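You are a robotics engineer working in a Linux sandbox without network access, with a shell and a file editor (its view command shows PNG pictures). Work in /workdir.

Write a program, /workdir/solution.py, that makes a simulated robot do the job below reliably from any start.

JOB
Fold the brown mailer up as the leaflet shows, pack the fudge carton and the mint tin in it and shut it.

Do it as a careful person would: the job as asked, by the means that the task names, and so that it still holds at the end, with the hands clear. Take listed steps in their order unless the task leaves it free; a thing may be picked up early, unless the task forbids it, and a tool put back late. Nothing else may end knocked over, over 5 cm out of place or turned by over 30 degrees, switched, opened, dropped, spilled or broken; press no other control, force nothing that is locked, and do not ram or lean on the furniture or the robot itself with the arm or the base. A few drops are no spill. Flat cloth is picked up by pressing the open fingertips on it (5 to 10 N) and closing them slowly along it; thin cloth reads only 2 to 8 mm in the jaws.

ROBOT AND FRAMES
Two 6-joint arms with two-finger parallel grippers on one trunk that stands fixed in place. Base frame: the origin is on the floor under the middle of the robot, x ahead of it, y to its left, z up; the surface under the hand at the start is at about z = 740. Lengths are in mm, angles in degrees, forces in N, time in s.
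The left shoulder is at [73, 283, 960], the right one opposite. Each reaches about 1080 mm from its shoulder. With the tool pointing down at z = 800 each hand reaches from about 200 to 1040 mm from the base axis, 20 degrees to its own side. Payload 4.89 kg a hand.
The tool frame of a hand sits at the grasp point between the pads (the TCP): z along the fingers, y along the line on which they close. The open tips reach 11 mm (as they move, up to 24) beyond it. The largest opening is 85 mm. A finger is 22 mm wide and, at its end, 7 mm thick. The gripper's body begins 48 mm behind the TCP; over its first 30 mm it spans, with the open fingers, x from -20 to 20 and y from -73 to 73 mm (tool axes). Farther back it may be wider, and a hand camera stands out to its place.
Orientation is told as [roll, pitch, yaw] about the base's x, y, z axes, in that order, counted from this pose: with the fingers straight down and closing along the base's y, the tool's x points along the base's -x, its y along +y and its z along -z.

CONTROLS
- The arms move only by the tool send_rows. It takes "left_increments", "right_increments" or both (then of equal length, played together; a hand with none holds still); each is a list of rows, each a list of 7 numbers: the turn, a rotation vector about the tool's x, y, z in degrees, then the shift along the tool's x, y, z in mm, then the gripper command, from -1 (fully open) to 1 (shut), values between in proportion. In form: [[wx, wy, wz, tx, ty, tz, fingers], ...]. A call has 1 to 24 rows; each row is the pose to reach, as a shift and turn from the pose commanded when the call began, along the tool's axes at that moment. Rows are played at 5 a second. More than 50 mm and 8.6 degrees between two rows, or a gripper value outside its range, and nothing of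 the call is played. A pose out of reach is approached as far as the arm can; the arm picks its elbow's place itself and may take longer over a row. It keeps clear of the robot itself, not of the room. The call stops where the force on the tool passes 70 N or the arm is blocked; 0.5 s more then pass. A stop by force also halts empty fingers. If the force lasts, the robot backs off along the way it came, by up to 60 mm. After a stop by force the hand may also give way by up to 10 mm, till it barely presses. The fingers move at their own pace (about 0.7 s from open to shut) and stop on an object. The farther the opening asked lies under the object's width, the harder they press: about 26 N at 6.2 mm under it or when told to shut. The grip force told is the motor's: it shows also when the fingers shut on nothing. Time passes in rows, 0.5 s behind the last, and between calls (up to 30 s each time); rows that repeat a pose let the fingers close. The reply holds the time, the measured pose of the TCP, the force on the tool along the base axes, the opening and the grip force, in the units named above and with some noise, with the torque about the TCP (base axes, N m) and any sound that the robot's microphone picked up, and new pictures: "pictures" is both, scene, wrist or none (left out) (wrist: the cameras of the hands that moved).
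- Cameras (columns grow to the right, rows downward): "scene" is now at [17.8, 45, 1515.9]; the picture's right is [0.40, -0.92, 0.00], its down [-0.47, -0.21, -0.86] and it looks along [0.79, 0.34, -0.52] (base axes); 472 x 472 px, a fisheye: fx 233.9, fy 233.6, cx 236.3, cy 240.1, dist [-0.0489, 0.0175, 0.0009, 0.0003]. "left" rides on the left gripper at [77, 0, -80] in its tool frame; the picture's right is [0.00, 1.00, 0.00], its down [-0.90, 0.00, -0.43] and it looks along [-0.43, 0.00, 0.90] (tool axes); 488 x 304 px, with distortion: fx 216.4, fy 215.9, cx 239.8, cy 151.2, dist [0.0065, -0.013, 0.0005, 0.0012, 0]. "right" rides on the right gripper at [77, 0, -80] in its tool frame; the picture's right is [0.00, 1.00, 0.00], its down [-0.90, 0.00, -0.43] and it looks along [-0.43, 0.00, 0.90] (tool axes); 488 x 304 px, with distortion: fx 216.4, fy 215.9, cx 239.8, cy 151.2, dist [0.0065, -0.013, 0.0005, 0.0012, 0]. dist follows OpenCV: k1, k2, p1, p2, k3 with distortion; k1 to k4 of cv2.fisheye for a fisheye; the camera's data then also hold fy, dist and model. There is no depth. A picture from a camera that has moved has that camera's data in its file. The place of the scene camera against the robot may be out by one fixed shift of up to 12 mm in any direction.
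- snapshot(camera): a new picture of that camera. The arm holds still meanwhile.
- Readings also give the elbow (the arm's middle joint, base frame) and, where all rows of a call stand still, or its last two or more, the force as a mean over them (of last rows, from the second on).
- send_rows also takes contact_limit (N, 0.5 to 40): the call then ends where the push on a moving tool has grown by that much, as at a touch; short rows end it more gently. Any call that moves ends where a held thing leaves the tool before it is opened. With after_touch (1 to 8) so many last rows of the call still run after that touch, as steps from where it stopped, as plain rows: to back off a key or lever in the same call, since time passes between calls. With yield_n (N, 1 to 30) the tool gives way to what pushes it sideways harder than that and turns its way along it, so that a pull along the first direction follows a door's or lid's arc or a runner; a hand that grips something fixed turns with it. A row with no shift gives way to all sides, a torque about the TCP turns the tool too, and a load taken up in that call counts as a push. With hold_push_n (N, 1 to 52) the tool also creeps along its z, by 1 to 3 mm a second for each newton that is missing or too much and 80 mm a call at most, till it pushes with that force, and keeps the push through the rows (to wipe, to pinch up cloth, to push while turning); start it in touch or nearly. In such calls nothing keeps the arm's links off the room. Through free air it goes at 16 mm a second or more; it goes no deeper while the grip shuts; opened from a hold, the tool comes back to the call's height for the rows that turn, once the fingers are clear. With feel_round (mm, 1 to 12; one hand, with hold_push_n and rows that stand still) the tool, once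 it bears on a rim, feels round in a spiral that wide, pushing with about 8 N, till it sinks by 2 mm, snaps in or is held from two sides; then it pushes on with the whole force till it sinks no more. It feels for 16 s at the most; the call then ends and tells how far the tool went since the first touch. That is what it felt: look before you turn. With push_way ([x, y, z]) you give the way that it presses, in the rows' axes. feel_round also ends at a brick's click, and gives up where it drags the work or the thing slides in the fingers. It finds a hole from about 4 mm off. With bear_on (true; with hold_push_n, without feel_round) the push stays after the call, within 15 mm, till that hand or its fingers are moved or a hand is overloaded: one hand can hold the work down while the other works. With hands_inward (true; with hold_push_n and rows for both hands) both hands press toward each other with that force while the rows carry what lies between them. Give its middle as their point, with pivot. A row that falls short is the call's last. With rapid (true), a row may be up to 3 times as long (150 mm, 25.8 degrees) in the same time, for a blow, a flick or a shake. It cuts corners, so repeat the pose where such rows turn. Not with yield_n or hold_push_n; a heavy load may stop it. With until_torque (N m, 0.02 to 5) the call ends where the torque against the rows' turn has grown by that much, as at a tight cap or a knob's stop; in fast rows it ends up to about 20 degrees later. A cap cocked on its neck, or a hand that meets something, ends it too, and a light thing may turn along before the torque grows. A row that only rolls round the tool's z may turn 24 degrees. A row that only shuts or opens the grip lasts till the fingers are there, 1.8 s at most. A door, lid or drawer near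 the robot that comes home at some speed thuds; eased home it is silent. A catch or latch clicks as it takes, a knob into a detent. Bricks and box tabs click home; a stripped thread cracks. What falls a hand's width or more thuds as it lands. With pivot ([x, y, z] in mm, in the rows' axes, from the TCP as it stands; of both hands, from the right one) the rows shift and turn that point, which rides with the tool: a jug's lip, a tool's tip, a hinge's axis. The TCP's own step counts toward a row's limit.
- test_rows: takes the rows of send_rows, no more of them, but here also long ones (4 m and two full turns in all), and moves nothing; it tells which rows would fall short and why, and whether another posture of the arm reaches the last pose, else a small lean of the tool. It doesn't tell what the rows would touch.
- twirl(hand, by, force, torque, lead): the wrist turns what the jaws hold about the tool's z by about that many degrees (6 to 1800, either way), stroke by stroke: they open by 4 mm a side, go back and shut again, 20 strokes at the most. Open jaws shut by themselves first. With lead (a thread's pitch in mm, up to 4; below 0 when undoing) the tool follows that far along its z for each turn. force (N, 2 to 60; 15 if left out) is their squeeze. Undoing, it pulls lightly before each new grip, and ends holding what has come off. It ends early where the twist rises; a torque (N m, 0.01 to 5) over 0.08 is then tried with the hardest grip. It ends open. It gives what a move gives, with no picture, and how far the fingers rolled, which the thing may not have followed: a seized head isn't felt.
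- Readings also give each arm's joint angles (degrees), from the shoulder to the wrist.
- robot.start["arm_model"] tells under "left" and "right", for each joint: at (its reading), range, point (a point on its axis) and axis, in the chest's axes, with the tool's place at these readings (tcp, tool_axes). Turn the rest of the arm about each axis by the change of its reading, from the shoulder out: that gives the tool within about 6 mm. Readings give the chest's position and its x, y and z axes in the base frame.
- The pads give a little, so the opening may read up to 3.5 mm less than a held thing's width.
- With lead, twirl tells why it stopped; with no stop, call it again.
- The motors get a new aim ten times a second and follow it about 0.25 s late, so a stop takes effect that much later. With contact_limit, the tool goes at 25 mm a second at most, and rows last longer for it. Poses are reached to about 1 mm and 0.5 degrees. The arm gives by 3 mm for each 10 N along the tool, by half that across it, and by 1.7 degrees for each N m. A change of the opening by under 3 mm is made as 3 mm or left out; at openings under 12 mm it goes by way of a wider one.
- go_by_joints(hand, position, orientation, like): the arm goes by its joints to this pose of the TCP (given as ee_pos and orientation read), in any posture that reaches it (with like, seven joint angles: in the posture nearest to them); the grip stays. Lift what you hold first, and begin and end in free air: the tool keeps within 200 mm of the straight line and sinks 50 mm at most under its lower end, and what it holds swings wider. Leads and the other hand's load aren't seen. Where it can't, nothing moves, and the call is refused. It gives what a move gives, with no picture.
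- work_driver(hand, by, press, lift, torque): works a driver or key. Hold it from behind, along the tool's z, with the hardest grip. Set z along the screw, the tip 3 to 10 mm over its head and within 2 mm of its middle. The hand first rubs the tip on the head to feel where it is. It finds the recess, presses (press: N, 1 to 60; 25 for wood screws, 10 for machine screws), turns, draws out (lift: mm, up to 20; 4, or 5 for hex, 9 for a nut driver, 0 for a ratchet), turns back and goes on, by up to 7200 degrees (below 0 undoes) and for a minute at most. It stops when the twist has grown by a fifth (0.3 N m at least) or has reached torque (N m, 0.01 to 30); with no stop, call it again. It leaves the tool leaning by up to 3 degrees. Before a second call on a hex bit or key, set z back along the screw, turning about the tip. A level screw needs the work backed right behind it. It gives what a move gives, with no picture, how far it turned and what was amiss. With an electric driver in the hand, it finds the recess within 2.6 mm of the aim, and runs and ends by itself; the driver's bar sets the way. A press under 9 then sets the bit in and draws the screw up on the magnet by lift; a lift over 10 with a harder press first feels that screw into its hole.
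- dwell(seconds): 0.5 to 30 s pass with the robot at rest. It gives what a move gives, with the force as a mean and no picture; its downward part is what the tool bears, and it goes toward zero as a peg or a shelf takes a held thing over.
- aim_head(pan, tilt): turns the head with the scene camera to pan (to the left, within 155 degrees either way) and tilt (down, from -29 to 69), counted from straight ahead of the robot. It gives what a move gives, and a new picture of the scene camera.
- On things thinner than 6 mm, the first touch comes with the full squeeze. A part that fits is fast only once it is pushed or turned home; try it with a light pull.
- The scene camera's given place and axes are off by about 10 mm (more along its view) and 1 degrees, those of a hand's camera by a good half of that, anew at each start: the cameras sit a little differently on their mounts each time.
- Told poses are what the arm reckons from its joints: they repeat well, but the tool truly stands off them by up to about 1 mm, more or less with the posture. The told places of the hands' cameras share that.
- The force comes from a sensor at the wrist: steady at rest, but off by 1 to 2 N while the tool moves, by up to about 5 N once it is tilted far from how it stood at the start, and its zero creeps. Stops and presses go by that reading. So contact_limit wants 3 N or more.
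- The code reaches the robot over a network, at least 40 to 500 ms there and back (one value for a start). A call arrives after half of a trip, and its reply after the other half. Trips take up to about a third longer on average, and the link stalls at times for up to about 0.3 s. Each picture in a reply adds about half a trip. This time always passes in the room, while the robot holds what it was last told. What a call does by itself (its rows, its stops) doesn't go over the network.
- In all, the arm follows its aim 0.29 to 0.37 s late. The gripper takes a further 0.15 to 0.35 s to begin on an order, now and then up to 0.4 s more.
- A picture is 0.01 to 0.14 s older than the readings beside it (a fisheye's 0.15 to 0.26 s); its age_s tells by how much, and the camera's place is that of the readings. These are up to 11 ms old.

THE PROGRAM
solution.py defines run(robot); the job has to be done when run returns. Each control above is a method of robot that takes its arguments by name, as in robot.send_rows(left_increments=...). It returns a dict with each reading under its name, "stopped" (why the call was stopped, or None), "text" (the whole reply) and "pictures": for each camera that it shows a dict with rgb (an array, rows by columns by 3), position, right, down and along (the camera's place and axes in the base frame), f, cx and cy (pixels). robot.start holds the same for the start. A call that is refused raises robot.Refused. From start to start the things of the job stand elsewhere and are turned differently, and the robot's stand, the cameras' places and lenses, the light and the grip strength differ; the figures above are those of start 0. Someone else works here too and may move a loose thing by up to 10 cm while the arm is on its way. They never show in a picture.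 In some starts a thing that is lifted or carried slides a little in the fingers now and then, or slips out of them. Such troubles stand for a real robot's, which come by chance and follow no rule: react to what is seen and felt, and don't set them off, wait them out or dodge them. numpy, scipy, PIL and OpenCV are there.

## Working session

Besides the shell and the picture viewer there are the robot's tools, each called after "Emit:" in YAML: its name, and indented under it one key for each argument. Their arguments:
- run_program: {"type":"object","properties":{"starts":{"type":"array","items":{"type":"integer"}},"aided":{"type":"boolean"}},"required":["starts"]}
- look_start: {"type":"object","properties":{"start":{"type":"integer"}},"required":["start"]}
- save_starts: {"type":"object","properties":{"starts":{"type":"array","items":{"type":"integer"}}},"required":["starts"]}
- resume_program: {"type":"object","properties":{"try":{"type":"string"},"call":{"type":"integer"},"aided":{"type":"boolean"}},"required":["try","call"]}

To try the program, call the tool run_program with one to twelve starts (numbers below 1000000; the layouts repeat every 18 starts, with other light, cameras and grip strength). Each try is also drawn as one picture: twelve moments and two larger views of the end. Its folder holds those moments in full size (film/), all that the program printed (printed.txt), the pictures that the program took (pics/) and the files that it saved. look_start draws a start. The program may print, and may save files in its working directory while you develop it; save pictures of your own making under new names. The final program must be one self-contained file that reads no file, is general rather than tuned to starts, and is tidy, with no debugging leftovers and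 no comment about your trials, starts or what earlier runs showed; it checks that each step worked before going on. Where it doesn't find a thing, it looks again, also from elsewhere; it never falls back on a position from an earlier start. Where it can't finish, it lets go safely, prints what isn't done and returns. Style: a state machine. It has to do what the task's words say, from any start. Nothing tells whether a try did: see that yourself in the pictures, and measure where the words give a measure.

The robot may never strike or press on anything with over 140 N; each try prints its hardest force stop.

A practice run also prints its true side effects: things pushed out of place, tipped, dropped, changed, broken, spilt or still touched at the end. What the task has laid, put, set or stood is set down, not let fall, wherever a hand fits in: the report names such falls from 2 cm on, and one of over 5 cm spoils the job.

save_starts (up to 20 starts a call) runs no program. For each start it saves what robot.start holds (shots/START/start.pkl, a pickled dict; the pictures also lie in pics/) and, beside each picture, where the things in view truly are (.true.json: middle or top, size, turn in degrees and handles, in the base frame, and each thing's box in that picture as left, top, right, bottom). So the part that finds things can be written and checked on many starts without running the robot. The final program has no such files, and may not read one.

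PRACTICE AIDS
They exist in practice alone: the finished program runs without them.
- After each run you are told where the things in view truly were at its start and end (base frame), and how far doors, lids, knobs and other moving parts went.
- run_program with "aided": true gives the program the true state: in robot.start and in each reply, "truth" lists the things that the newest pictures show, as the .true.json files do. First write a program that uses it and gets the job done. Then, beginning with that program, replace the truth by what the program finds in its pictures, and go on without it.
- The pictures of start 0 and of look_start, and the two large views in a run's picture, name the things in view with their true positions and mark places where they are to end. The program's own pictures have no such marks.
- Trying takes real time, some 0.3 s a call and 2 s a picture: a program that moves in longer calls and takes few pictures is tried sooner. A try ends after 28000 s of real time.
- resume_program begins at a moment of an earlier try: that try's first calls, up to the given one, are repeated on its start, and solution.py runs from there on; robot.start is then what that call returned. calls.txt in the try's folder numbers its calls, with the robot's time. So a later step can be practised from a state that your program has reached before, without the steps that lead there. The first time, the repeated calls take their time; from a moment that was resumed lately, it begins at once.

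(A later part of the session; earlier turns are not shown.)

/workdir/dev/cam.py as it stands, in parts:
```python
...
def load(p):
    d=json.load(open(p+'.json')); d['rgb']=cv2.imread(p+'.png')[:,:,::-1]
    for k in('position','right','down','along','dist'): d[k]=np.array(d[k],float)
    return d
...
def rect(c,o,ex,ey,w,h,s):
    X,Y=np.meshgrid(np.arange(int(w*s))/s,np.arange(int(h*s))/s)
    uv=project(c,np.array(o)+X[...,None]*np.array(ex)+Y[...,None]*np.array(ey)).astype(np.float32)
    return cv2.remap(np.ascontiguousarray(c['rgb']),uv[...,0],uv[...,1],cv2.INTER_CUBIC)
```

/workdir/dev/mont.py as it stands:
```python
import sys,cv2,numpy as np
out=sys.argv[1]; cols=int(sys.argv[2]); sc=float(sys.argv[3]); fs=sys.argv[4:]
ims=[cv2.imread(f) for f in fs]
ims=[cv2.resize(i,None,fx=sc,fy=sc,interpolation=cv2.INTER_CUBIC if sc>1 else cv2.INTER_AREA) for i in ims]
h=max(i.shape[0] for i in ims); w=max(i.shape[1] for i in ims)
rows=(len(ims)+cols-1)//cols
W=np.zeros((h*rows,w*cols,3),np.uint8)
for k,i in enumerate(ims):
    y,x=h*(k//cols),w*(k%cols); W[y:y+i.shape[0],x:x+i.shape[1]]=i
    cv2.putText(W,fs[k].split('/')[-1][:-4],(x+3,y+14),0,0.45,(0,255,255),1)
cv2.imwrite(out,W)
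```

View /workdir/m.png

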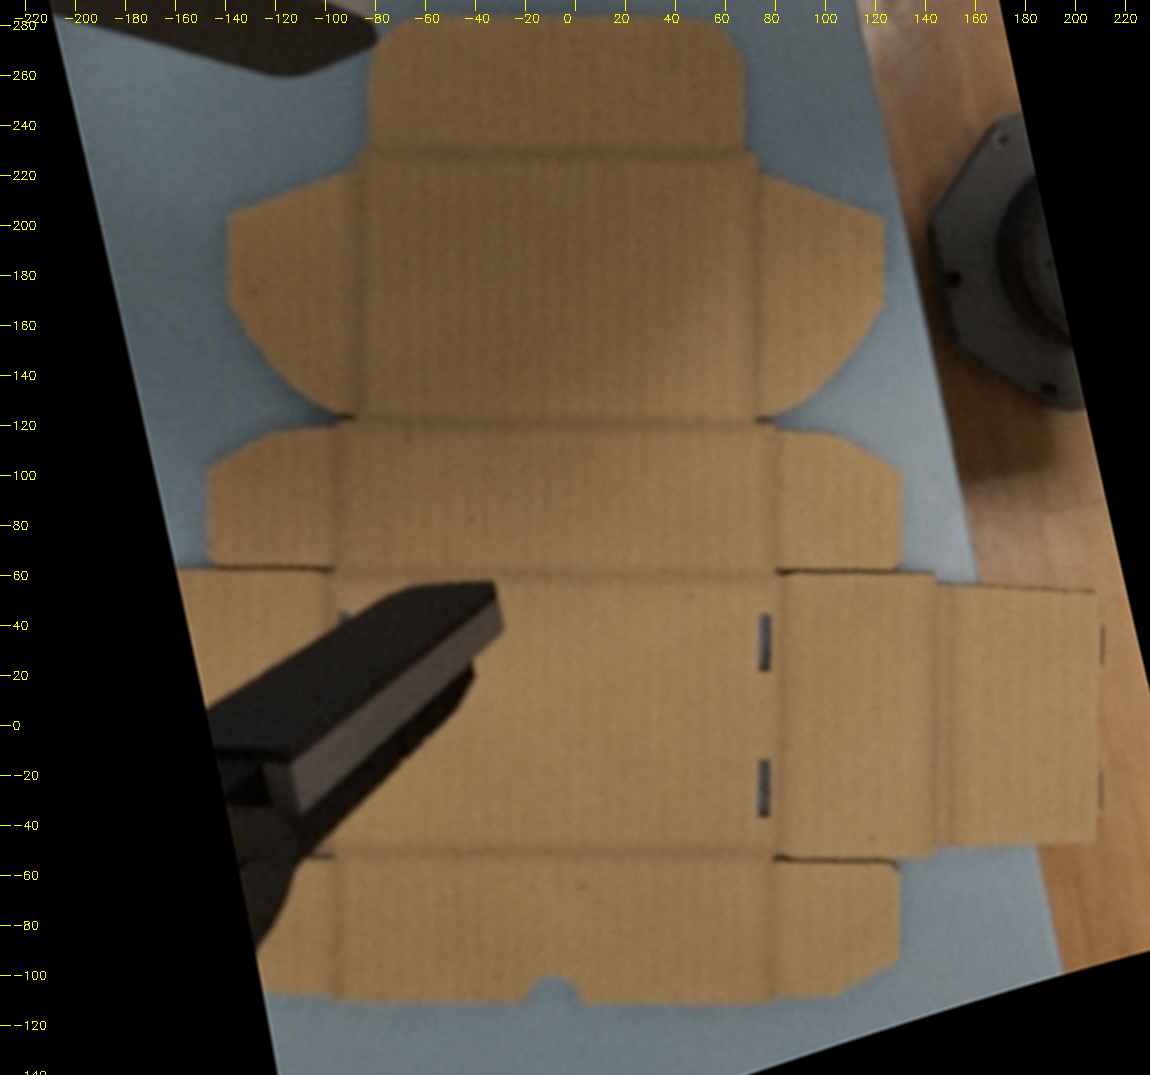

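```bash
cd /workdir; cat > dev/lib1.py <<'E'
import numpy as np, cv2, json, pickle, time
from scipy.spatial.transform import Rotation as Rot
np.set_printoptions(precision=1,suppress=True,linewidth=200)
R0=np.diag([-1.,1,-1]); HANDS=('left','right')
def rpy2R(o): return Rot.from_euler('xyz',o,degrees=True).as_matrix()@R0
def R2rpy(R): return Rot.from_matrix(R@R0.T).as_euler('xyz',degrees=True)
def unit(v): v=np.array(v,float); return v/np.linalg.norm(v)
def rot(ax,a): return Rot.from_rotvec(unit(ax)*a,degrees=True).as_matrix()
X,Y,Z=np.eye(3)
def V(*a): return np.array(a,float)
def sin(a): return np.sin(np.radians(a))
def cos(a): return np.cos(np.radians(a))
def ori(cam,lean=0,to=0):
    """camera side at azimuth cam; wrist leaning by lean toward azimuth to (box frame)"""
    return rot([-sin(to),cos(to),0],lean)@rot(Z,cam-180)@R0
def tipz(g):
    gap=85*(1-g)/2
    return np.sqrt(57.15**2-(gap/2-4.9)**2)-43.0+10.2
class Bot:
    def __init__(s,robot):
        s.r=robot; s.last=robot.start; s.n=0
        s.cmd={h:s.meas(h) for h in HANDS}
        s.g={h:float(np.clip(1-2*s.last[h+'_finger_gap']/85,-1,1)) for h in HANDS}
        for h in HANDS:
            if s.g[h]>0.9: s.g[h]=1
        s.o=np.zeros(3); s.B=np.eye(3); s.f0={h:np.zeros(3) for h in HANDS}
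    def meas(s,h): return np.array(s.last[h+'_ee_pos'],float),rpy2R(s.last[h+'_orientation'])
    def frame(s,x,y,yaw,z=740): s.o=V(x,y,z); s.B=rot(Z,yaw)
    def tip(s,h,cmd=False):
        p,R=s.cmd[h] if cmd else s.meas(h)
        return s.B.T@(p+R[:,2]*tipz(s.g[h])-s.o)
    def R(s,h): return s.B.T@s.cmd[h][1]
    def F(s,h): return s.B.T@(np.array(s.last[h+'_contact_force'])-s.f0[h])
    def zero(s,h): s.f0[h]=np.array(s.last[h+'_contact_force'])
    def go(s,left=None,right=None,v=40,w=8,pic=None,log=None,**kw):
        """waypoints (tip, R, g) in the box frame"""
        W={h:x for h,x in(('left',left),('right',right)) if x is not None}
        for h in W:
            if isinstance(W[h],tuple): W[h]=[W[h]]
        m=max(len(x) for x in W.values())
        cur={h:(s.tip(h,True),s.R(h),s.g[h]) for h in W}; D={h:[] for h in W}
        for i in range(m):
            nx={}; n=1
            for h in W:
                wp=list(W[h][min(i,len(W[h])-1)])+[None,None]
                p=cur[h][0] if wp[0] is None else np.array(wp[0],float); R=cur[h][1] if wp[1] is None else wp[1]; g=cur[h][2] if wp[2] is None else wp[2]
                rv=Rot.from_matrix(cur[h][1].T@R).as_rotvec(degrees=True); nx[h]=(p,R,g,rv)
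                n=max(n,int(np.ceil(max(np.linalg.norm(p-cur[h][0])/v,np.linalg.norm(rv)/w)-1e-6)))
            for h in W:
                p,R,g,rv=nx[h]
                for k in range(1,n+1):
                    t=k/n; Q=s.B@cur[h][1]@Rot.from_rotvec(rv*t,degrees=True).as_matrix(); gg=cur[h][2]+(g-cur[h][2])*t
                    D[h].append((s.o+s.B@(cur[h][0]+(p-cur[h][0])*t)-Q[:,2]*tipz(gg),Q,gg))
                cur[h]=(p,R,g)
        N=len(next(iter(D.values())))
        for i in range(0,N,24):
            a=dict(kw)
            for h in D:
                pa,Rb=s.cmd[h]
                a[h+'_increments']=[[float(x) for x in list(Rot.from_matrix(Rb.T@Q).as_rotvec(degrees=True))+list(Rb.T@(q-pa))+[g]] for q,Q,g in D[h][i:i+24]]
            if pic and i+24>=N: a['pictures']=pic
            s.last=s.r.send_rows(**a); s.n+=1
            for h in D:
                q,Q,g=D[h][i:i+24][-1]; s.cmd[h]=(q,Q); s.g[h]=g
            if s.last['stopped'] or 'hold_push_n' in kw or 'yield_n' in kw:
                for h in D: s.cmd[h]=s.meas(h)
            if s.last['stopped']: break
        extra=[l for l in s.last['text'].split('\n') if not l.startswith(('time','left_','right_','chest','head','stopped')) and 'joints allow' not in l]
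        if log or s.last['stopped'] or extra: s.log(log or '',list(D),extra)
        return s.last
    def log(s,tag,hs=HANDS,extra=''):
        print(f"[{s.n}] {tag}",*[f"{h[0].upper()} tip{s.tip(h)} cmd{s.tip(h,True)} F{s.F(h)} gap {s.last[h+'_finger_gap']}" for h in hs],s.last['stopped'] or '',extra or '')
    def truth(s,tag='',cam='scene',T=None):
        if T is None:
            r=s.r.snapshot(camera=cam); s.n+=1; T=r.get('truth',[])
        if isinstance(T,dict): T=T.get('things',T)
        D={t['name'].replace('brown mailer ',''):t for t in T}; s.T=D
        ab=lambda n:''.join(x[0] for x in n.split()).upper()
        m=D.get('brown mailer')
        print('  TRUTH',tag,(s.B.T@(V(*m['centre'])-s.o),round((m['yaw']-np.degrees(np.arctan2(s.B[1,0],s.B[0,0]))+180)%360-180,1),m['tilt']) if m else None,' '.join(f"{ab(n)}={t['now']:.0f}" for n,t in sorted(D.items()) if 'now' in t))
        return D
    def true_frame(s,T):
        if isinstance(T,dict): T=T.get('things',T)
        D={t['name']:t for t in T}; m=D['brown mailer']; yaw=m['yaw']
        if 'brown mailer tuck flap' in D and abs(D['brown mailer tuck flap']['centre'][2]-741)<3:
            d=V(*D['brown mailer tuck flap']['centre'])-m['centre']; yaw=np.degrees(np.arctan2(d[1],d[0]))-90
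        s.frame(m['centre'][0],m['centre'][1],yaw); print('frame',m['centre'],yaw)
E
cat > dev/e1.py <<'E'
def run(robot):
    b=Bot(robot); b.true_frame(robot.start['truth'])
    robot.aim_head(pan=0,tilt=52)
    t0=time.time()
    b.go(left=([-40,10,150],ori(180,25,180),1),right=([150,-125,150],ori(-90),1),log='above')
    b.go(left=([-40,10,20],),right=([45,-125,15],),log='low',pic='both')
    b.zero('left');b.zero('right')
    b.go(right=([45,-125,-8],),v=2,contact_limit=4,log='touch'); print(b.last['text'])
    b.go(right=[(None,)]*3,log='stay')
    b.go(right=(b.tip('right',True)+V(0,0,-1),),log='down1')
    b.go(right=(b.tip('right',True)+V(0,0,-1),),log='down1')
    b.go(right=(b.tip('right',True)+V(0,0,12),),log='up12')
    b.go(left=([-40,10,-8],),v=2,contact_limit=4,log='touch')
    b.go(left=[(None,)]*5,hold_push_n=20,bear_on=True,log='bear'); print(b.last['text'])
    b.truth(); print(time.time()-t0)
    print(robot.snapshot(camera='scene').keys())
E
cat > dev/mk <<'E'
#!/bin/bash
cd /workdir/dev; cat "$@" > ../solution.py; python3 -m py_compile ../solution.py
E
chmod +x dev/mk; dev/mk lib1.py e1.py
```

```text
(no output)
```

Emit:
run_program:
  starts: [7]
  aided: true

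```text
start 7: the program ran to its end; ended at 21 s after 12 calls; force stops 0; side effects: gran mailer is still touched; picture: runs/004_start7/film.png
truly, at the start (base frame, mm): brown mailer middle [623.0, -34.0, 741.0], turned -99.0 degrees; fudge carton middle [812.0, 267.0, 749.0], turned -116.0 degrees; brown mailer inside top [627.0, -34.0, 743.0], turned -99.0 degrees; mint tin middle [747.0, -263.0, 749.0], turned 22.0 degrees; brown mailer left front ear middle [559.0, 87.0, 741.0], turned to -0.0 degrees (shut 90.0, open 0.0); brown mailer left inner wall middle [652.0, 147.0, 741.0], turned to 0.0 degrees (shut 90.0, open 0.0); brown mailer left wall top middle [647.0, 115.0, 741.0], turned to 0.0 degrees (shut 90.0, open 0.0); brown mailer left outer wall middle [642.0, 83.0, 741.0], turned to -0.0 degrees (shut 90.0, open 0.0); brown mailer right inner wall middle [594.0, -214.0, 741.0], turned to 0.0 degrees (shut 90.0, open 0.0); brown mailer right back ear middle [687.0, -154.0, 741.0], turned to 0.0 degrees (shut 90.0, open 0.0); brown mailer right lid wing middle [771.0, -157.0, 741.0], turned to 0.0 degrees (shut 90.0, open 0.0); brown mailer right wall top middle [599.0, -183.0, 741.0], turned to 0.0 degrees (shut 90.0, open 0.0); brown mailer right outer wall middle [604.0, -150.0, 741.0], turned to -0.0 degrees (shut 90.0, open 0.0); brown mailer front wall middle [541.0, -20.0, 741.0], turned to 0.0 degrees (shut 90.0, open 0.0); brown mailer left back ear middle [721.0, 61.0, 741.0], turned to 0.0 degrees (shut 90.0, open 0.0); brown mailer right front ear middle [525.0, -128.0, 741.0], turned to -0.0 degrees (shut 90.0, open 0.0)
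truly, at the end (base frame, mm): brown mailer middle [623.0, -35.0, 741.0], turned -99.0 degrees; mint tin middle [747.0, -263.0, 749.0], turned 22.0 degrees; brown mailer front wall middle [541.0, -22.0, 742.0], turned to 0.0 degrees (shut 90.0, open 0.0); brown mailer left outer wall middle [642.0, 82.0, 742.0], turned to 0.0 degrees (shut 90.0, open 0.0); brown mailer right front ear middle [525.0, -129.0, 742.0], turned to 0.0 degrees (shut 90.0, open 0.0); brown mailer back wall middle [706.0, -48.0, 742.0], turned to 0.0 degrees (shut 90.0, open 0.0); brown mailer left back ear middle [722.0, 59.0, 742.0], turned to 0.0 degrees (shut 90.0, open 0.0); brown mailer left wall top middle [647.0, 114.0, 742.0], turned to -0.0 degrees (shut 90.0, open 0.0); brown mailer left front ear middle [559.0, 85.0, 742.0], turned to 0.0 degrees (shut 90.0, open 0.0); brown mailer left inner wall middle [652.0, 146.0, 742.0], turned to -0.0 degrees (shut 90.0, open 0.0); brown mailer right outer wall middle [605.0, -151.0, 742.0], turned to 0.0 degrees (shut 90.0, open 0.0); brown mailer lid middle [787.0, -61.0, 742.0], turned to -0.0 degrees (shut 90.0, open 0.0); brown mailer left lid wing middle [803.0, 36.0, 742.0], turned to 0.0 degrees (shut 90.0, open 0.0); brown mailer right wall top middle [600.0, -184.0, 742.0], turned to -0.0 degrees (shut 90.0, open 0.0); brown mailer right back ear middle [687.0, -155.0, 742.0], turned to 0.0 degrees (shut 90.0, open 0.0); brown mailer right inner wall middle [595.0, -216.0, 742.0], turned to -0.0 degrees (shut 90.0, open 0.0)
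truly, parts that move: brown mailer left front ear turns from 90 (shut) to 0 (open) degrees: -0 at the start, -0 to -0 on the way, 0 at the end; brown mailer left inner wall turns from 90 (shut) to 0 (open) degrees: 0 at the start, 0 to 0 on the way, -0 at the end; brown mailer left wall top turns from 90 (shut) to 0 (open) degrees: 0 at the start, 0 to 0 on the way, -0 at the end; brown mailer left outer wall turns from 90 (shut) to 0 (open) degrees: -0 at the start, -0 to -0 on the way, 0 at the end; brown mailer right inner wall turns from 90 (shut) to 0 (open) degrees: 0 at the start, 0 to 0 on the way, -0 at the end; brown mailer right back ear turns from 90 (shut) to 0 (open) degrees: 0 at the start, 0 to 0 on the way, 0 at the end; brown mailer right lid wing turns from 90 (shut) to 0 (open) degrees: 0 at the start, 0 to 0 on the way, 0 at the end; brown mailer right wall top turns from 90 (shut) to 0 (open) degrees: 0 at the start, 0 to 0 on the way, -0 at the end
.8, 65.3, -82.7]
left_elbow: [331.0, 337.0, 1277.0]
right_ee_pos: [492.9, -58.4, 763.7]
right_orientation: [0.0, 0.0, -8.9]
right_contact_force: [0.2, 0.0, 0.2]
right_moment: [0.01, 0.01, 0.0]
right_finger_gap: 0.0
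right_grasp_force: 24.7
right_joint angles: [26.1, 31.0, 0.0, 113.3, 144.4, 90.0, 35.0]
right_elbow: [254.0, -317.1, 1323.9]
right joints allow a turn about the tool's z of: [140.0, -210.0]
chest position: [0.1, 0.1, 960.1]
chest axes: [[1.0, 0.0, 0.0], [0.0, 1.0, 0.0], [0.0, 0.0, 1.0]]
head pan, tilt: [0.0, 52.1]
stopped in row 11 (right hand): the force on the tool changed by as much as was asked; the commanded pose now lies on the row's line, as far along as the tool got
[4] stay R tip[  44.5 -124.6   -0.4] cmd[  44.5 -124.7   -0.4] F[0.2 0.2 0.1] gap 0.0  
[5] down1 R tip[  44.5 -124.7   -0.4] cmd[  44.5 -124.7   -1.4] F[0.6 0.1 2.5] gap 0.0  
[6] down1 R tip[  44.5 -124.7   -0.4] cmd[  44.5 -124.7   -2.4] F[ 1.1 -0.3  5.2] gap 0.0  
[7] up12 R tip[  44.8 -125.     9.8] cmd[  44.5 -124.7    9.6] F[ 0.1  0.1 -0.4] gap 0.0  
[8] touch L tip[-40.1  10.8   7.1] cmd[-40.1  10.8   7.1] F[ 0.4 -0.1  1.2] gap 0.0 stopped in row 10 (left hand): the force on the tool changed by as much as was asked; the commanded pose now lies on the row's line, as far along as the tool got 
[9] bear L tip[-38.9  11.2   6.4] cmd[-38.9  11.2   6.4] F[-6.6 -3.3 16.1] gap 0.0  
time: 19.9
left_ee_pos: [641.6, 12.6, 768.3]
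left_orientation: [0.2, -24.6, -99.0]
left_contact_force: [-2.2, 7.5, 16.6]
left_mean force: [-1.81, 6.33, 14.55]
left_still pressing with: 20
left_moment: [0.12, 0.02, 0.01]
left_finger_gap: 0.0
left_grasp_force: 22.1
left_joint angles: [15.8, 43.3, 0.0, 93.8, 140.4, 65.6, -82.5]
left_elbow: [337.7, 334.0, 1269.1]
right_ee_pos: [492.3, -58.7, 773.9]
right_orientation: [0.0, -0.1, -8.9]
right_contact_force: [0.3, 0.2, -0.5]
right_mean force: [0.03, 0.37, -0.43]
right_moment: [-0.03, 0.03, 0.01]
right_finger_gap: 0.0
right_grasp_force: 25.3
right_joint angles: [26.1, 29.8, 0.0, 113.2, 143.0, 90.0, 35.0]
right_elbow: [247.0, -321.0, 1328.9]
left joints allow a turn about the tool's z of: [90.0, -250.0]
chest position: [-0.2, 0.2, 960.1]
chest axes: [[1.0, 0.0, 0.0004], [0.0, 1.0, -0.0001], [-0.0004, 0.0001, 1.0]]
head pan, tilt: [0.0, 52.1]
  TRUTH  (array([1. , 0.2, 1. ]), np.float64(0.0), 0) BW=0 FW=0 LBE=0 LFE=0 LIW=-0 LLW=0 LOW=0 LWT=-0 L=-0 RBE=0 RFE=0 RIW=-0 ROW=0 RWT=-0
28.64943814277649
dict_keys(['stopped', 'text', 'taken', 'truth', 'pictures'])
```

```bash
cd /workdir; sed -i 's/-43.0+10.2/-43.0+9.8/' dev/lib1.py; sed -i "s/s.last\['stopped'\] or '',extra or ''/(s.last['stopped'] or '')[:70],[e[:90] for e in extra if not e.startswith('stopped')] or ''/" dev/lib1.py; cat runs/004_start7/calls.txt | tail -3; cat > dev/e1.py <<'E'
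def run(robot):
    b=Bot(robot); b.frame(623,-35,-99.2)
    b.go(right=([45,-130,3],))
    b.go(right=[(None,)]*2); b.zero('right')
    b.go(right=([45,-130,-1],),v=2,log='down')
    b.go(right=([45,-115,-1],),v=1.5,contact_limit=5,log='edge')
    p=b.tip('right'); L=-(p[1]+11)-54; print('L',L)
    def at(a,d,zz=0): return V(45,-54-(L-d)*cos(a)-11,-0.5+(L-d)*sin(a)+zz)
    b.go(right=[(at(0,2),)]*2,log='push',pic='wrist')
    b.go(right=[(at(a,2),) for a in(2,4,6,8,10)],log='10',pic='wrist')
    b.go(right=[(at(a,2),) for a in(14,18,22,26,30)],log='30',pic='wrist')
    b.truth('30')
    b.go(right=(at(30,2)+V(0,-25,0),),log='off',pic='wrist')
    b.truth('off')
E
dev/mk lib1.py e1.py
```

```text
10 19.9 s send_rows
11 20.2 s snapshot
12 20.7 s snapshot
```

Emit:
resume_program:
  try: "runs/004_start7"
  call: 10
  aided: true

```text
start 7: the program ran to its end; ended at 34 s after 10 calls; force stops 0; side effects: gran mailer is still touched; picture: runs/005_start7/film.png
truly, at the start (base frame, mm): brown mailer middle [623.0, -34.0, 741.0], turned -99.0 degrees; fudge carton middle [812.0, 267.0, 749.0], turned -116.0 degrees; brown mailer inside top [627.0, -34.0, 743.0], turned -99.0 degrees; mint tin middle [747.0, -263.0, 749.0], turned 22.0 degrees; brown mailer left front ear middle [559.0, 87.0, 741.0], turned to -0.0 degrees (shut 90.0, open 0.0); brown mailer left inner wall middle [652.0, 147.0, 741.0], turned to 0.0 degrees (shut 90.0, open 0.0); brown mailer left wall top middle [647.0, 115.0, 741.0], turned to 0.0 degrees (shut 90.0, open 0.0); brown mailer left outer wall middle [642.0, 83.0, 741.0], turned to -0.0 degrees (shut 90.0, open 0.0); brown mailer right inner wall middle [594.0, -214.0, 741.0], turned to 0.0 degrees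 (shut 90.0, open 0.0); brown mailer right back ear middle [687.0, -154.0, 741.0], turned to 0.0 degrees (shut 90.0, open 0.0); brown mailer right lid wing middle [771.0, -157.0, 741.0], turned to 0.0 degrees (shut 90.0, open 0.0); brown mailer right wall top middle [599.0, -183.0, 741.0], turned to 0.0 degrees (shut 90.0, open 0.0); brown mailer right outer wall middle [604.0, -150.0, 741.0], turned to -0.0 degrees (shut 90.0, open 0.0); brown mailer front wall middle [541.0, -20.0, 741.0], turned to 0.0 degrees (shut 90.0, open 0.0); brown mailer left back ear middle [721.0, 61.0, 741.0], turned to 0.0 degrees (shut 90.0, open 0.0); brown mailer right front ear middle [525.0, -128.0, 741.0], turned to -0.0 degrees (shut 90.0, open 0.0)
truly, at the end (base frame, mm): brown mailer middle [624.0, -36.0, 741.0], turned -99.0 degrees; fudge carton middle [812.0, 267.0, 749.0], turned -116.0 degrees; brown mailer inside top [628.0, -36.0, 743.0], turned -99.0 degrees; mint tin middle [747.0, -263.0, 749.0], turned 22.0 degrees; brown mailer left outer wall middle [642.0, 81.0, 742.0], turned to 0.0 degrees (shut 90.0, open 0.0); brown mailer front wall middle [542.0, -23.0, 742.0], turned to 1.3 degrees (shut 90.0, open 0.0); brown mailer back wall middle [707.0, -48.0, 742.0], turned to 0.0 degrees (shut 90.0, open 0.0); brown mailer left back ear middle [722.0, 59.0, 742.0], turned to 0.0 degrees (shut 90.0, open 0.0); brown mailer right front ear middle [527.0, -131.0, 742.0], turned to 0.0 degrees (shut 90.0, open 0.0); brown mailer left wall top middle [647.0, 113.0, 742.0], turned to -0.0 degrees (shut 90.0, open 0.0); brown mailer left front ear middle [559.0, 84.0, 742.0], turned to 0.0 degrees (shut 90.0, open 0.0); brown mailer left inner wall middle [652.0, 145.0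, 742.0], turned to -0.0 degrees (shut 90.0, open 0.0); brown mailer lid middle [788.0, -61.0, 742.0], turned to -0.0 degrees (shut 90.0, open 0.0); brown mailer left lid wing middle [803.0, 37.0, 742.0], turned to 0.0 degrees (shut 90.0, open 0.0); brown mailer right outer wall middle [607.0, -152.0, 742.0], turned to 0.0 degrees (shut 90.0, open 0.0); brown mailer right back ear middle [689.0, -156.0, 742.0], turned to 0.0 degrees (shut 90.0, open 0.0)
truly, parts that move: brown mailer left front ear turns from 90 (shut) to 0 (open) degrees: -0 at the start, -0 to -0 on the way, 0 at the end; brown mailer left inner wall turns from 90 (shut) to 0 (open) degrees: 0 at the start, 0 to 0 on the way, -0 at the end; brown mailer left wall top turns from 90 (shut) to 0 (open) degrees: 0 at the start, 0 to 0 on the way, -0 at the end; brown mailer left outer wall turns from 90 (shut) to 0 (open) degrees: -0 at the start, -0 to -0 on the way, 0 at the end; brown mailer right inner wall turns from 90 (shut) to 0 (open) degrees: 0 at the start, 0 to 0 on the way, 0 at the end; brown mailer right back ear turns from 90 (shut) to 0 (open) degrees: 0 at the start, 0 to 0 on the way, 0 at the end; brown mailer right lid wing turns from 90 (shut) to 0 (open) degrees: 0 at the start, 0 to 0 on the way, 0 at the end; brown mailer right wall top turns from 90 (shut) to 0 (open) degrees: 0 at the start, 0 to 0 on the way, 0 at the end
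[3] down R tip[  44.7 -129.8    0.2] cmd[  45. -130.   -1.] F[0.8 0.5 3.2] gap 0.0  
[4] edge R tip[  45.3 -123.3   -0.1] cmd[  45.3 -123.3   -0.1] F[0.8 0.4 1.2] gap 0.0 stopped in row 7 (right hand): the force on the tool changed by as muc 
L 58.30211575783396
[5] push R tip[  45.  -123.1   -0.1] cmd[  45.  -121.3   -0.5] F[ 1.2 -3.2  5. ] gap 0.0  
[6] 10 R tip[  44.8 -120.7    8.3] cmd[  45.  -120.4    9.3] F[-0.  -0.4 -0.4] gap 0.0  
[7] 30 R tip[  44.8 -113.6   26.6] cmd[  45.  -113.8   27.7] F[-0.1 -0.3 -0.6] gap 0.0  
  TRUTH 30 (array([0.8, 1.1, 1. ]), np.float64(0.2), 0) BW=0 FW=1 LBE=0 LFE=0 LIW=-0 LLW=0 LOW=0 LWT=-0 L=-0 RFE=0 ROW=0 RWT=0
[9] off R tip[  44.8 -138.8   26.4] cmd[  45.  -138.8   27.7] F[ 0.4 -0.2 -0.3] gap 0.0  
  TRUTH off (array([0.8, 1.1, 1. ]), np.float64(0.2), 0) BW=0 FW=1 LBE=0 LFE=0 LIW=-0 LLW=0 LOW=0 LWT=-0 L=-0 RBE=0 RFE=0 ROW=0
```

```bash
cd /workdir; head -5 runs/005_start7/printed.txt; ls runs/005_start7/pics/*.png; python3 dev/mont.py m.png 2 1.5 $(ls runs/005_start7/pics/*_right.png | tail -4)
```

```text
[3] down R tip[  44.7 -129.8    0.2] cmd[  45. -130.   -1.] F[0.8 0.5 3.2] gap 0.0  
[4] edge R tip[  45.3 -123.3   -0.1] cmd[  45.3 -123.3   -0.1] F[0.8 0.4 1.2] gap 0.0 stopped in row 7 (right hand): the force on the tool changed by as muc 
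L 58.30211575783396
[5] push R tip[  45.  -123.1   -0.1] cmd[  45.  -121.3   -0.5] F[ 1.2 -3.2  5. ] gap 0.0  
[6] 10 R tip[  44.8 -120.7    8.3] cmd[  45.  -120.4    9.3] F[-0.  -0.4 -0.4] gap 0.0  
runs/005_start7/pics/020_right.png
runs/005_start7/pics/021_right.png
runs/005_start7/pics/022_right.png
runs/005_start7/pics/024_scene.png
runs/005_start7/pics/025_right.png
runs/005_start7/pics/026_scene.png
```

View /workdir/m.png

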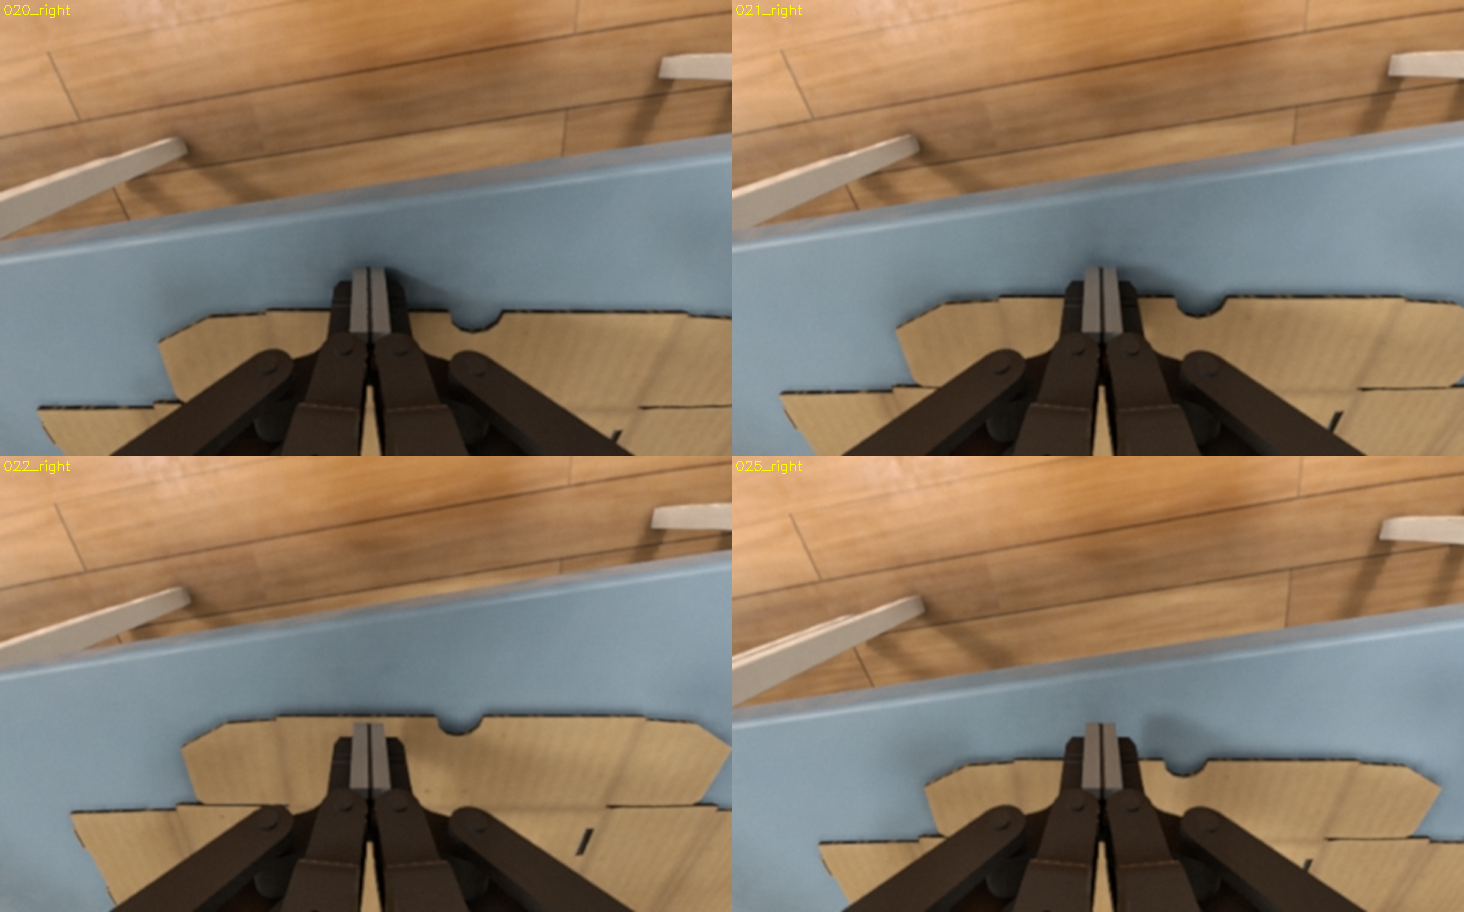

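```bash
cd /workdir; cat > dev/e1.py <<'E'
def run(robot):
    b=Bot(robot); b.frame(650,0,0)
    # left camera looks along -y, horizontally
    Rl=ori(90,64.5,90)
    def cam(c): return c-Rl@V(77,0,-80)+Rl[:,2]*tipz(-1)
    b.go(left=(cam(V(0,200,230)),Rl,-1),right=([0,-100,170],ori(180),1),log='a',pic='both')
    b.go(right=([0,-100,170],ori(270),1));robot.snapshot(camera='left')
    b.go(right=([0,-100,170],ori(270),-1));robot.snapshot(camera='left')
    b.go(left=(cam(V(0,120,150)),Rl,-1),right=([0,-20,150],ori(180),1),log='b',pic='wrist')
    b.go(right=([0,-20,150],ori(270),1),log='c');robot.snapshot(camera='left')
    b.go(right=([0,20,150],ori(270),1),log='c');robot.snapshot(camera='left')
E
dev/mk lib1.py e1.py
```

```text
(no output)
```

Emit:
run_program:
  starts: [7]

```text
start 7: the program ran to its end; ended at 19 s after 10 calls; force stops 0; side effects: none; picture: runs/006_start7/film.png
truly, at the start (base frame, mm): brown mailer middle [623.0, -34.0, 741.0], turned -99.0 degrees; fudge carton middle [812.0, 267.0, 749.0], turned -116.0 degrees; brown mailer inside top [627.0, -34.0, 743.0], turned -99.0 degrees; mint tin middle [747.0, -263.0, 749.0], turned 22.0 degrees; brown mailer left front ear middle [559.0, 87.0, 741.0], turned to -0.0 degrees (shut 90.0, open 0.0); brown mailer left inner wall middle [652.0, 147.0, 741.0], turned to 0.0 degrees (shut 90.0, open 0.0); brown mailer left wall top middle [647.0, 115.0, 741.0], turned to 0.0 degrees (shut 90.0, open 0.0); brown mailer left outer wall middle [642.0, 83.0, 741.0], turned to -0.0 degrees (shut 90.0, open 0.0); brown mailer right inner wall middle [594.0, -214.0, 741.0], turned to 0.0 degrees (shut 90.0, open 0.0); brown mailer right back ear middle [687.0, -154.0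, 741.0], turned to 0.0 degrees (shut 90.0, open 0.0); brown mailer right lid wing middle [771.0, -157.0, 741.0], turned to 0.0 degrees (shut 90.0, open 0.0); brown mailer right wall top middle [599.0, -183.0, 741.0], turned to 0.0 degrees (shut 90.0, open 0.0); brown mailer right outer wall middle [604.0, -150.0, 741.0], turned to -0.0 degrees (shut 90.0, open 0.0); brown mailer front wall middle [541.0, -20.0, 741.0], turned to 0.0 degrees (shut 90.0, open 0.0); brown mailer left back ear middle [721.0, 61.0, 741.0], turned to 0.0 degrees (shut 90.0, open 0.0); brown mailer right front ear middle [525.0, -128.0, 741.0], turned to -0.0 degrees (shut 90.0, open 0.0)
truly, at the end (base frame, mm): brown mailer middle [623.0, -34.0, 741.0], turned -99.0 degrees; fudge carton middle [812.0, 267.0, 749.0], turned -116.0 degrees; brown mailer inside top [627.0, -34.0, 743.0], turned -99.0 degrees; mint tin middle [747.0, -263.0, 749.0], turned 22.0 degrees; brown mailer left outer wall middle [642.0, 83.0, 741.0], turned to -0.0 degrees (shut 90.0, open 0.0); brown mailer left back ear middle [721.0, 61.0, 741.0], turned to 0.0 degrees (shut 90.0, open 0.0); brown mailer back wall middle [706.0, -47.0, 741.0], turned to -0.0 degrees (shut 90.0, open 0.0); brown mailer left wall top middle [647.0, 115.0, 741.0], turned to 0.0 degrees (shut 90.0, open 0.0); brown mailer left front ear middle [559.0, 87.0, 741.0], turned to -0.0 degrees (shut 90.0, open 0.0); brown mailer front wall middle [541.0, -20.0, 741.0], turned to 0.0 degrees (shut 90.0, open 0.0); brown mailer left inner wall middle [652.0, 147.0, 741.0], turned to 0.0 degrees (shut 90.0, open 0.0); brown mailer left lid wing middle [802.0, 38.0, 741.0], turned to 0.0 degrees (shut 90.0, open 0.0); brown mailer lid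 middle [786.0, -60.0, 741.0], turned to -0.0 degrees (shut 90.0, open 0.0); brown mailer right outer wall middle [604.0, -150.0, 741.0], turned to -0.0 degrees (shut 90.0, open 0.0); brown mailer right back ear middle [687.0, -154.0, 741.0], turned to 0.0 degrees (shut 90.0, open 0.0); brown mailer right front ear middle [525.0, -128.0, 741.0], turned to -0.0 degrees (shut 90.0, open 0.0)
truly, parts that move: brown mailer left front ear turns from 90 (shut) to 0 (open) degrees: -0 at the start, -0 to -0 on the way, -0 at the end; brown mailer left inner wall turns from 90 (shut) to 0 (open) degrees: 0 at the start, 0 to 0 on the way, 0 at the end; brown mailer left wall top turns from 90 (shut) to 0 (open) degrees: 0 at the start, 0 to 0 on the way, 0 at the end; brown mailer left outer wall turns from 90 (shut) to 0 (open) degrees: -0 at the start, -0 to -0 on the way, -0 at the end; brown mailer right inner wall turns from 90 (shut) to 0 (open) degrees: 0 at the start, 0 to 0 on the way, 0 at the end; brown mailer right back ear turns from 90 (shut) to 0 (open) degrees: 0 at the start, 0 to 0 on the way, 0 at the end; brown mailer right lid wing turns from 90 (shut) to 0 (open) degrees: 0 at the start, 0 to 0 on the way, 0 at the end; brown mailer right wall top turns from 90 (shut) to 0 (open) degrees: 0 at the start, 0 to 0 on the way, 0 at the end
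[1] a L tip[  0.5  85.5 260.6] cmd[  0.   85.8 260.8] F[1.  1.1 0.8] gap 85.3 R tip[   0.2 -100.   169.7] cmd[   0. -100.  170.] F[ 0.4  0.3 -0.5] gap 0.0  
[4] b L tip[  0.1   5.8 180.4] cmd[  0.    5.8 180.8] F[1.  1.3 0.9] gap 85.3 R tip[ -0.8 -19.7 149.4] cmd[  0. -20. 150.] F[0.3 0.  0.1] gap 0.0  
[5] c R tip[ -0.7 -20.  149.6] cmd[  0. -20. 150.] F[ 0.   0.1 -0.1] gap 0.0  
[6] c R tip[  0.1  19.4 149.1] cmd[  0.  20. 150.] F[-0.5 -6.  -1.1] gap 0.0
```

```bash
cd /workdir/dev; python3 - <<'E'
from cam import *
import glob
fs=sorted(glob.glob('../runs/006_start7/pics/*_left.png'))[1:]
print(fs)
tips=[[650,-100,910]]*3+[[650,-20,890]]*2+[[650,20,890]]
out=[]
for f,t in zip(fs,tips):
    c=load(f[:-4]); big=len(out)<3
    s,w,h,b=(2.0,300,300,40) if big else (5,120,120,20)
    im=rect(c,np.array(t)+[-w/2,0,h-b],[1,0,0],[0,0,-1],w,h,s); im=(255*(im/255.)**0.6).astype(np.uint8)
    for k in range(0,int(h-b),20 if big else 10): cv2.line(im,(0,int((h-b-k)*s)),(8,int((h-b-k)*s)),(255,255,0));cv2.putText(im,str(k),(10,int((h-b-k)*s)+4),0,.4,(255,255,0))
    for k in range(int(-w/2),int(w/2),10): cv2.line(im,(int((w/2+k)*s),592 if k%50 else 580),(int((w/2+k)*s),600),(255,255,0))
    out.append(im)
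cv2.imwrite('../m.png',np.vstack([np.hstack(out[:3]),np.hstack(out[3:])])[:,:,::-1])
E
```

```text
['../runs/006_start7/pics/001_left.png', '../runs/006_start7/pics/003_left.png', '../runs/006_start7/pics/006_left.png', '../runs/006_start7/pics/007_left.png', '../runs/006_start7/pics/010_left.png', '../runs/006_start7/pics/012_left.png']
```

View /workdir/m.png

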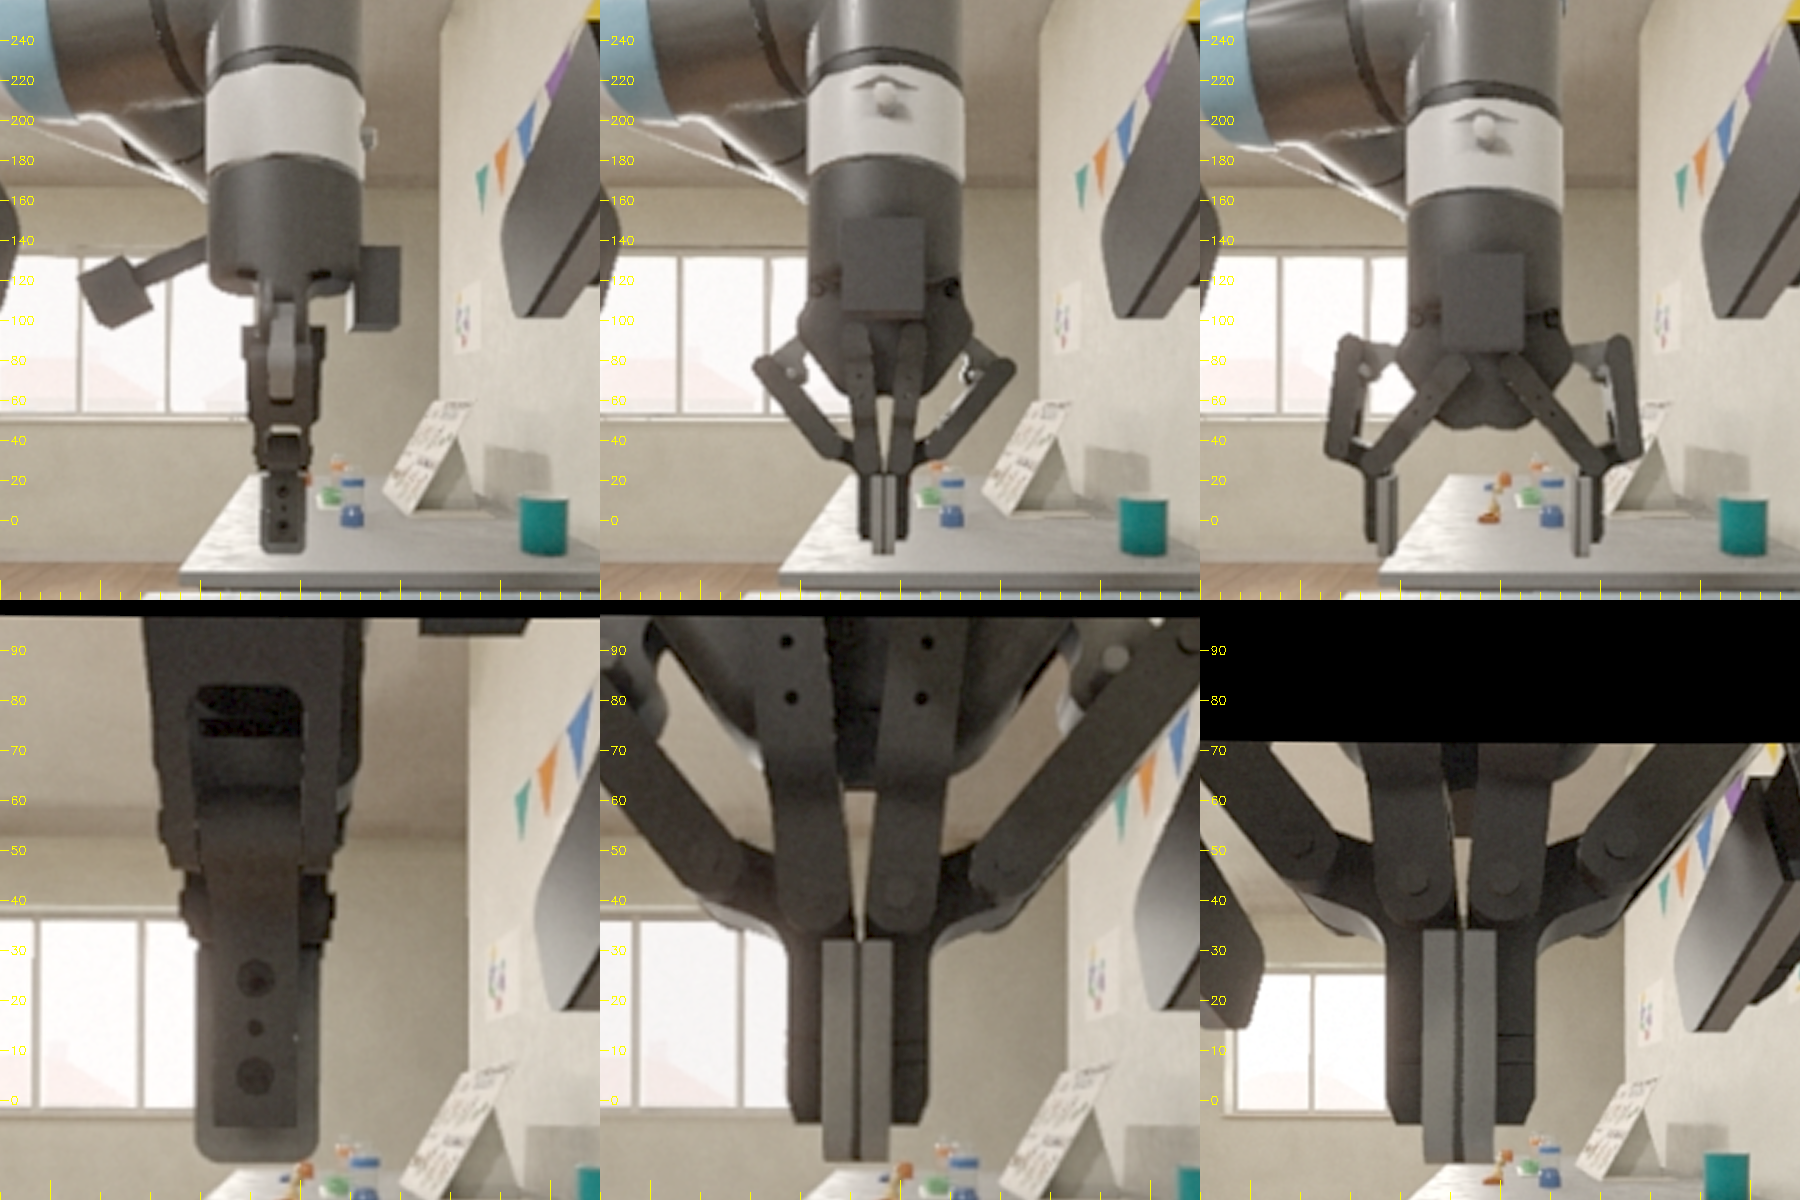

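```bash
cd /workdir; cat > dev/e1.py <<'E'
def run(robot):
    b=Bot(robot); b.frame(623,-35,-99.2)
    b.go(right=([45,-130,15],ori(0)))
    b.go(right=([45,-124,3],))
    b.go(right=[(None,)]*2); b.zero('right')
    b.go(right=([45,-124,-0.8],),v=2,log='down')
    b.go(right=([45,-110,-0.8],),v=1.5,contact_limit=5,log='edge')
    p=b.tip('right'); L=-(p[1]+6.7)-54; print('L',L)
    def at(a,d,zz=0): return V(45,-54-(L-d)*cos(a)-6.7,-0.5+(L-d)*sin(a)+zz)
    b.go(right=[(at(0,3),)]*2,log='push')
    for a in(3,6,10,20,30):
        b.go(right=(at(a,3),),v=2,log=str(a))
    b.truth('30','right')
    b.go(right=(at(30,2)+V(0,-25,0),),log='off')
    b.truth('off','right')
E
dev/mk lib1.py e1.py
```

```text
(no output)
```

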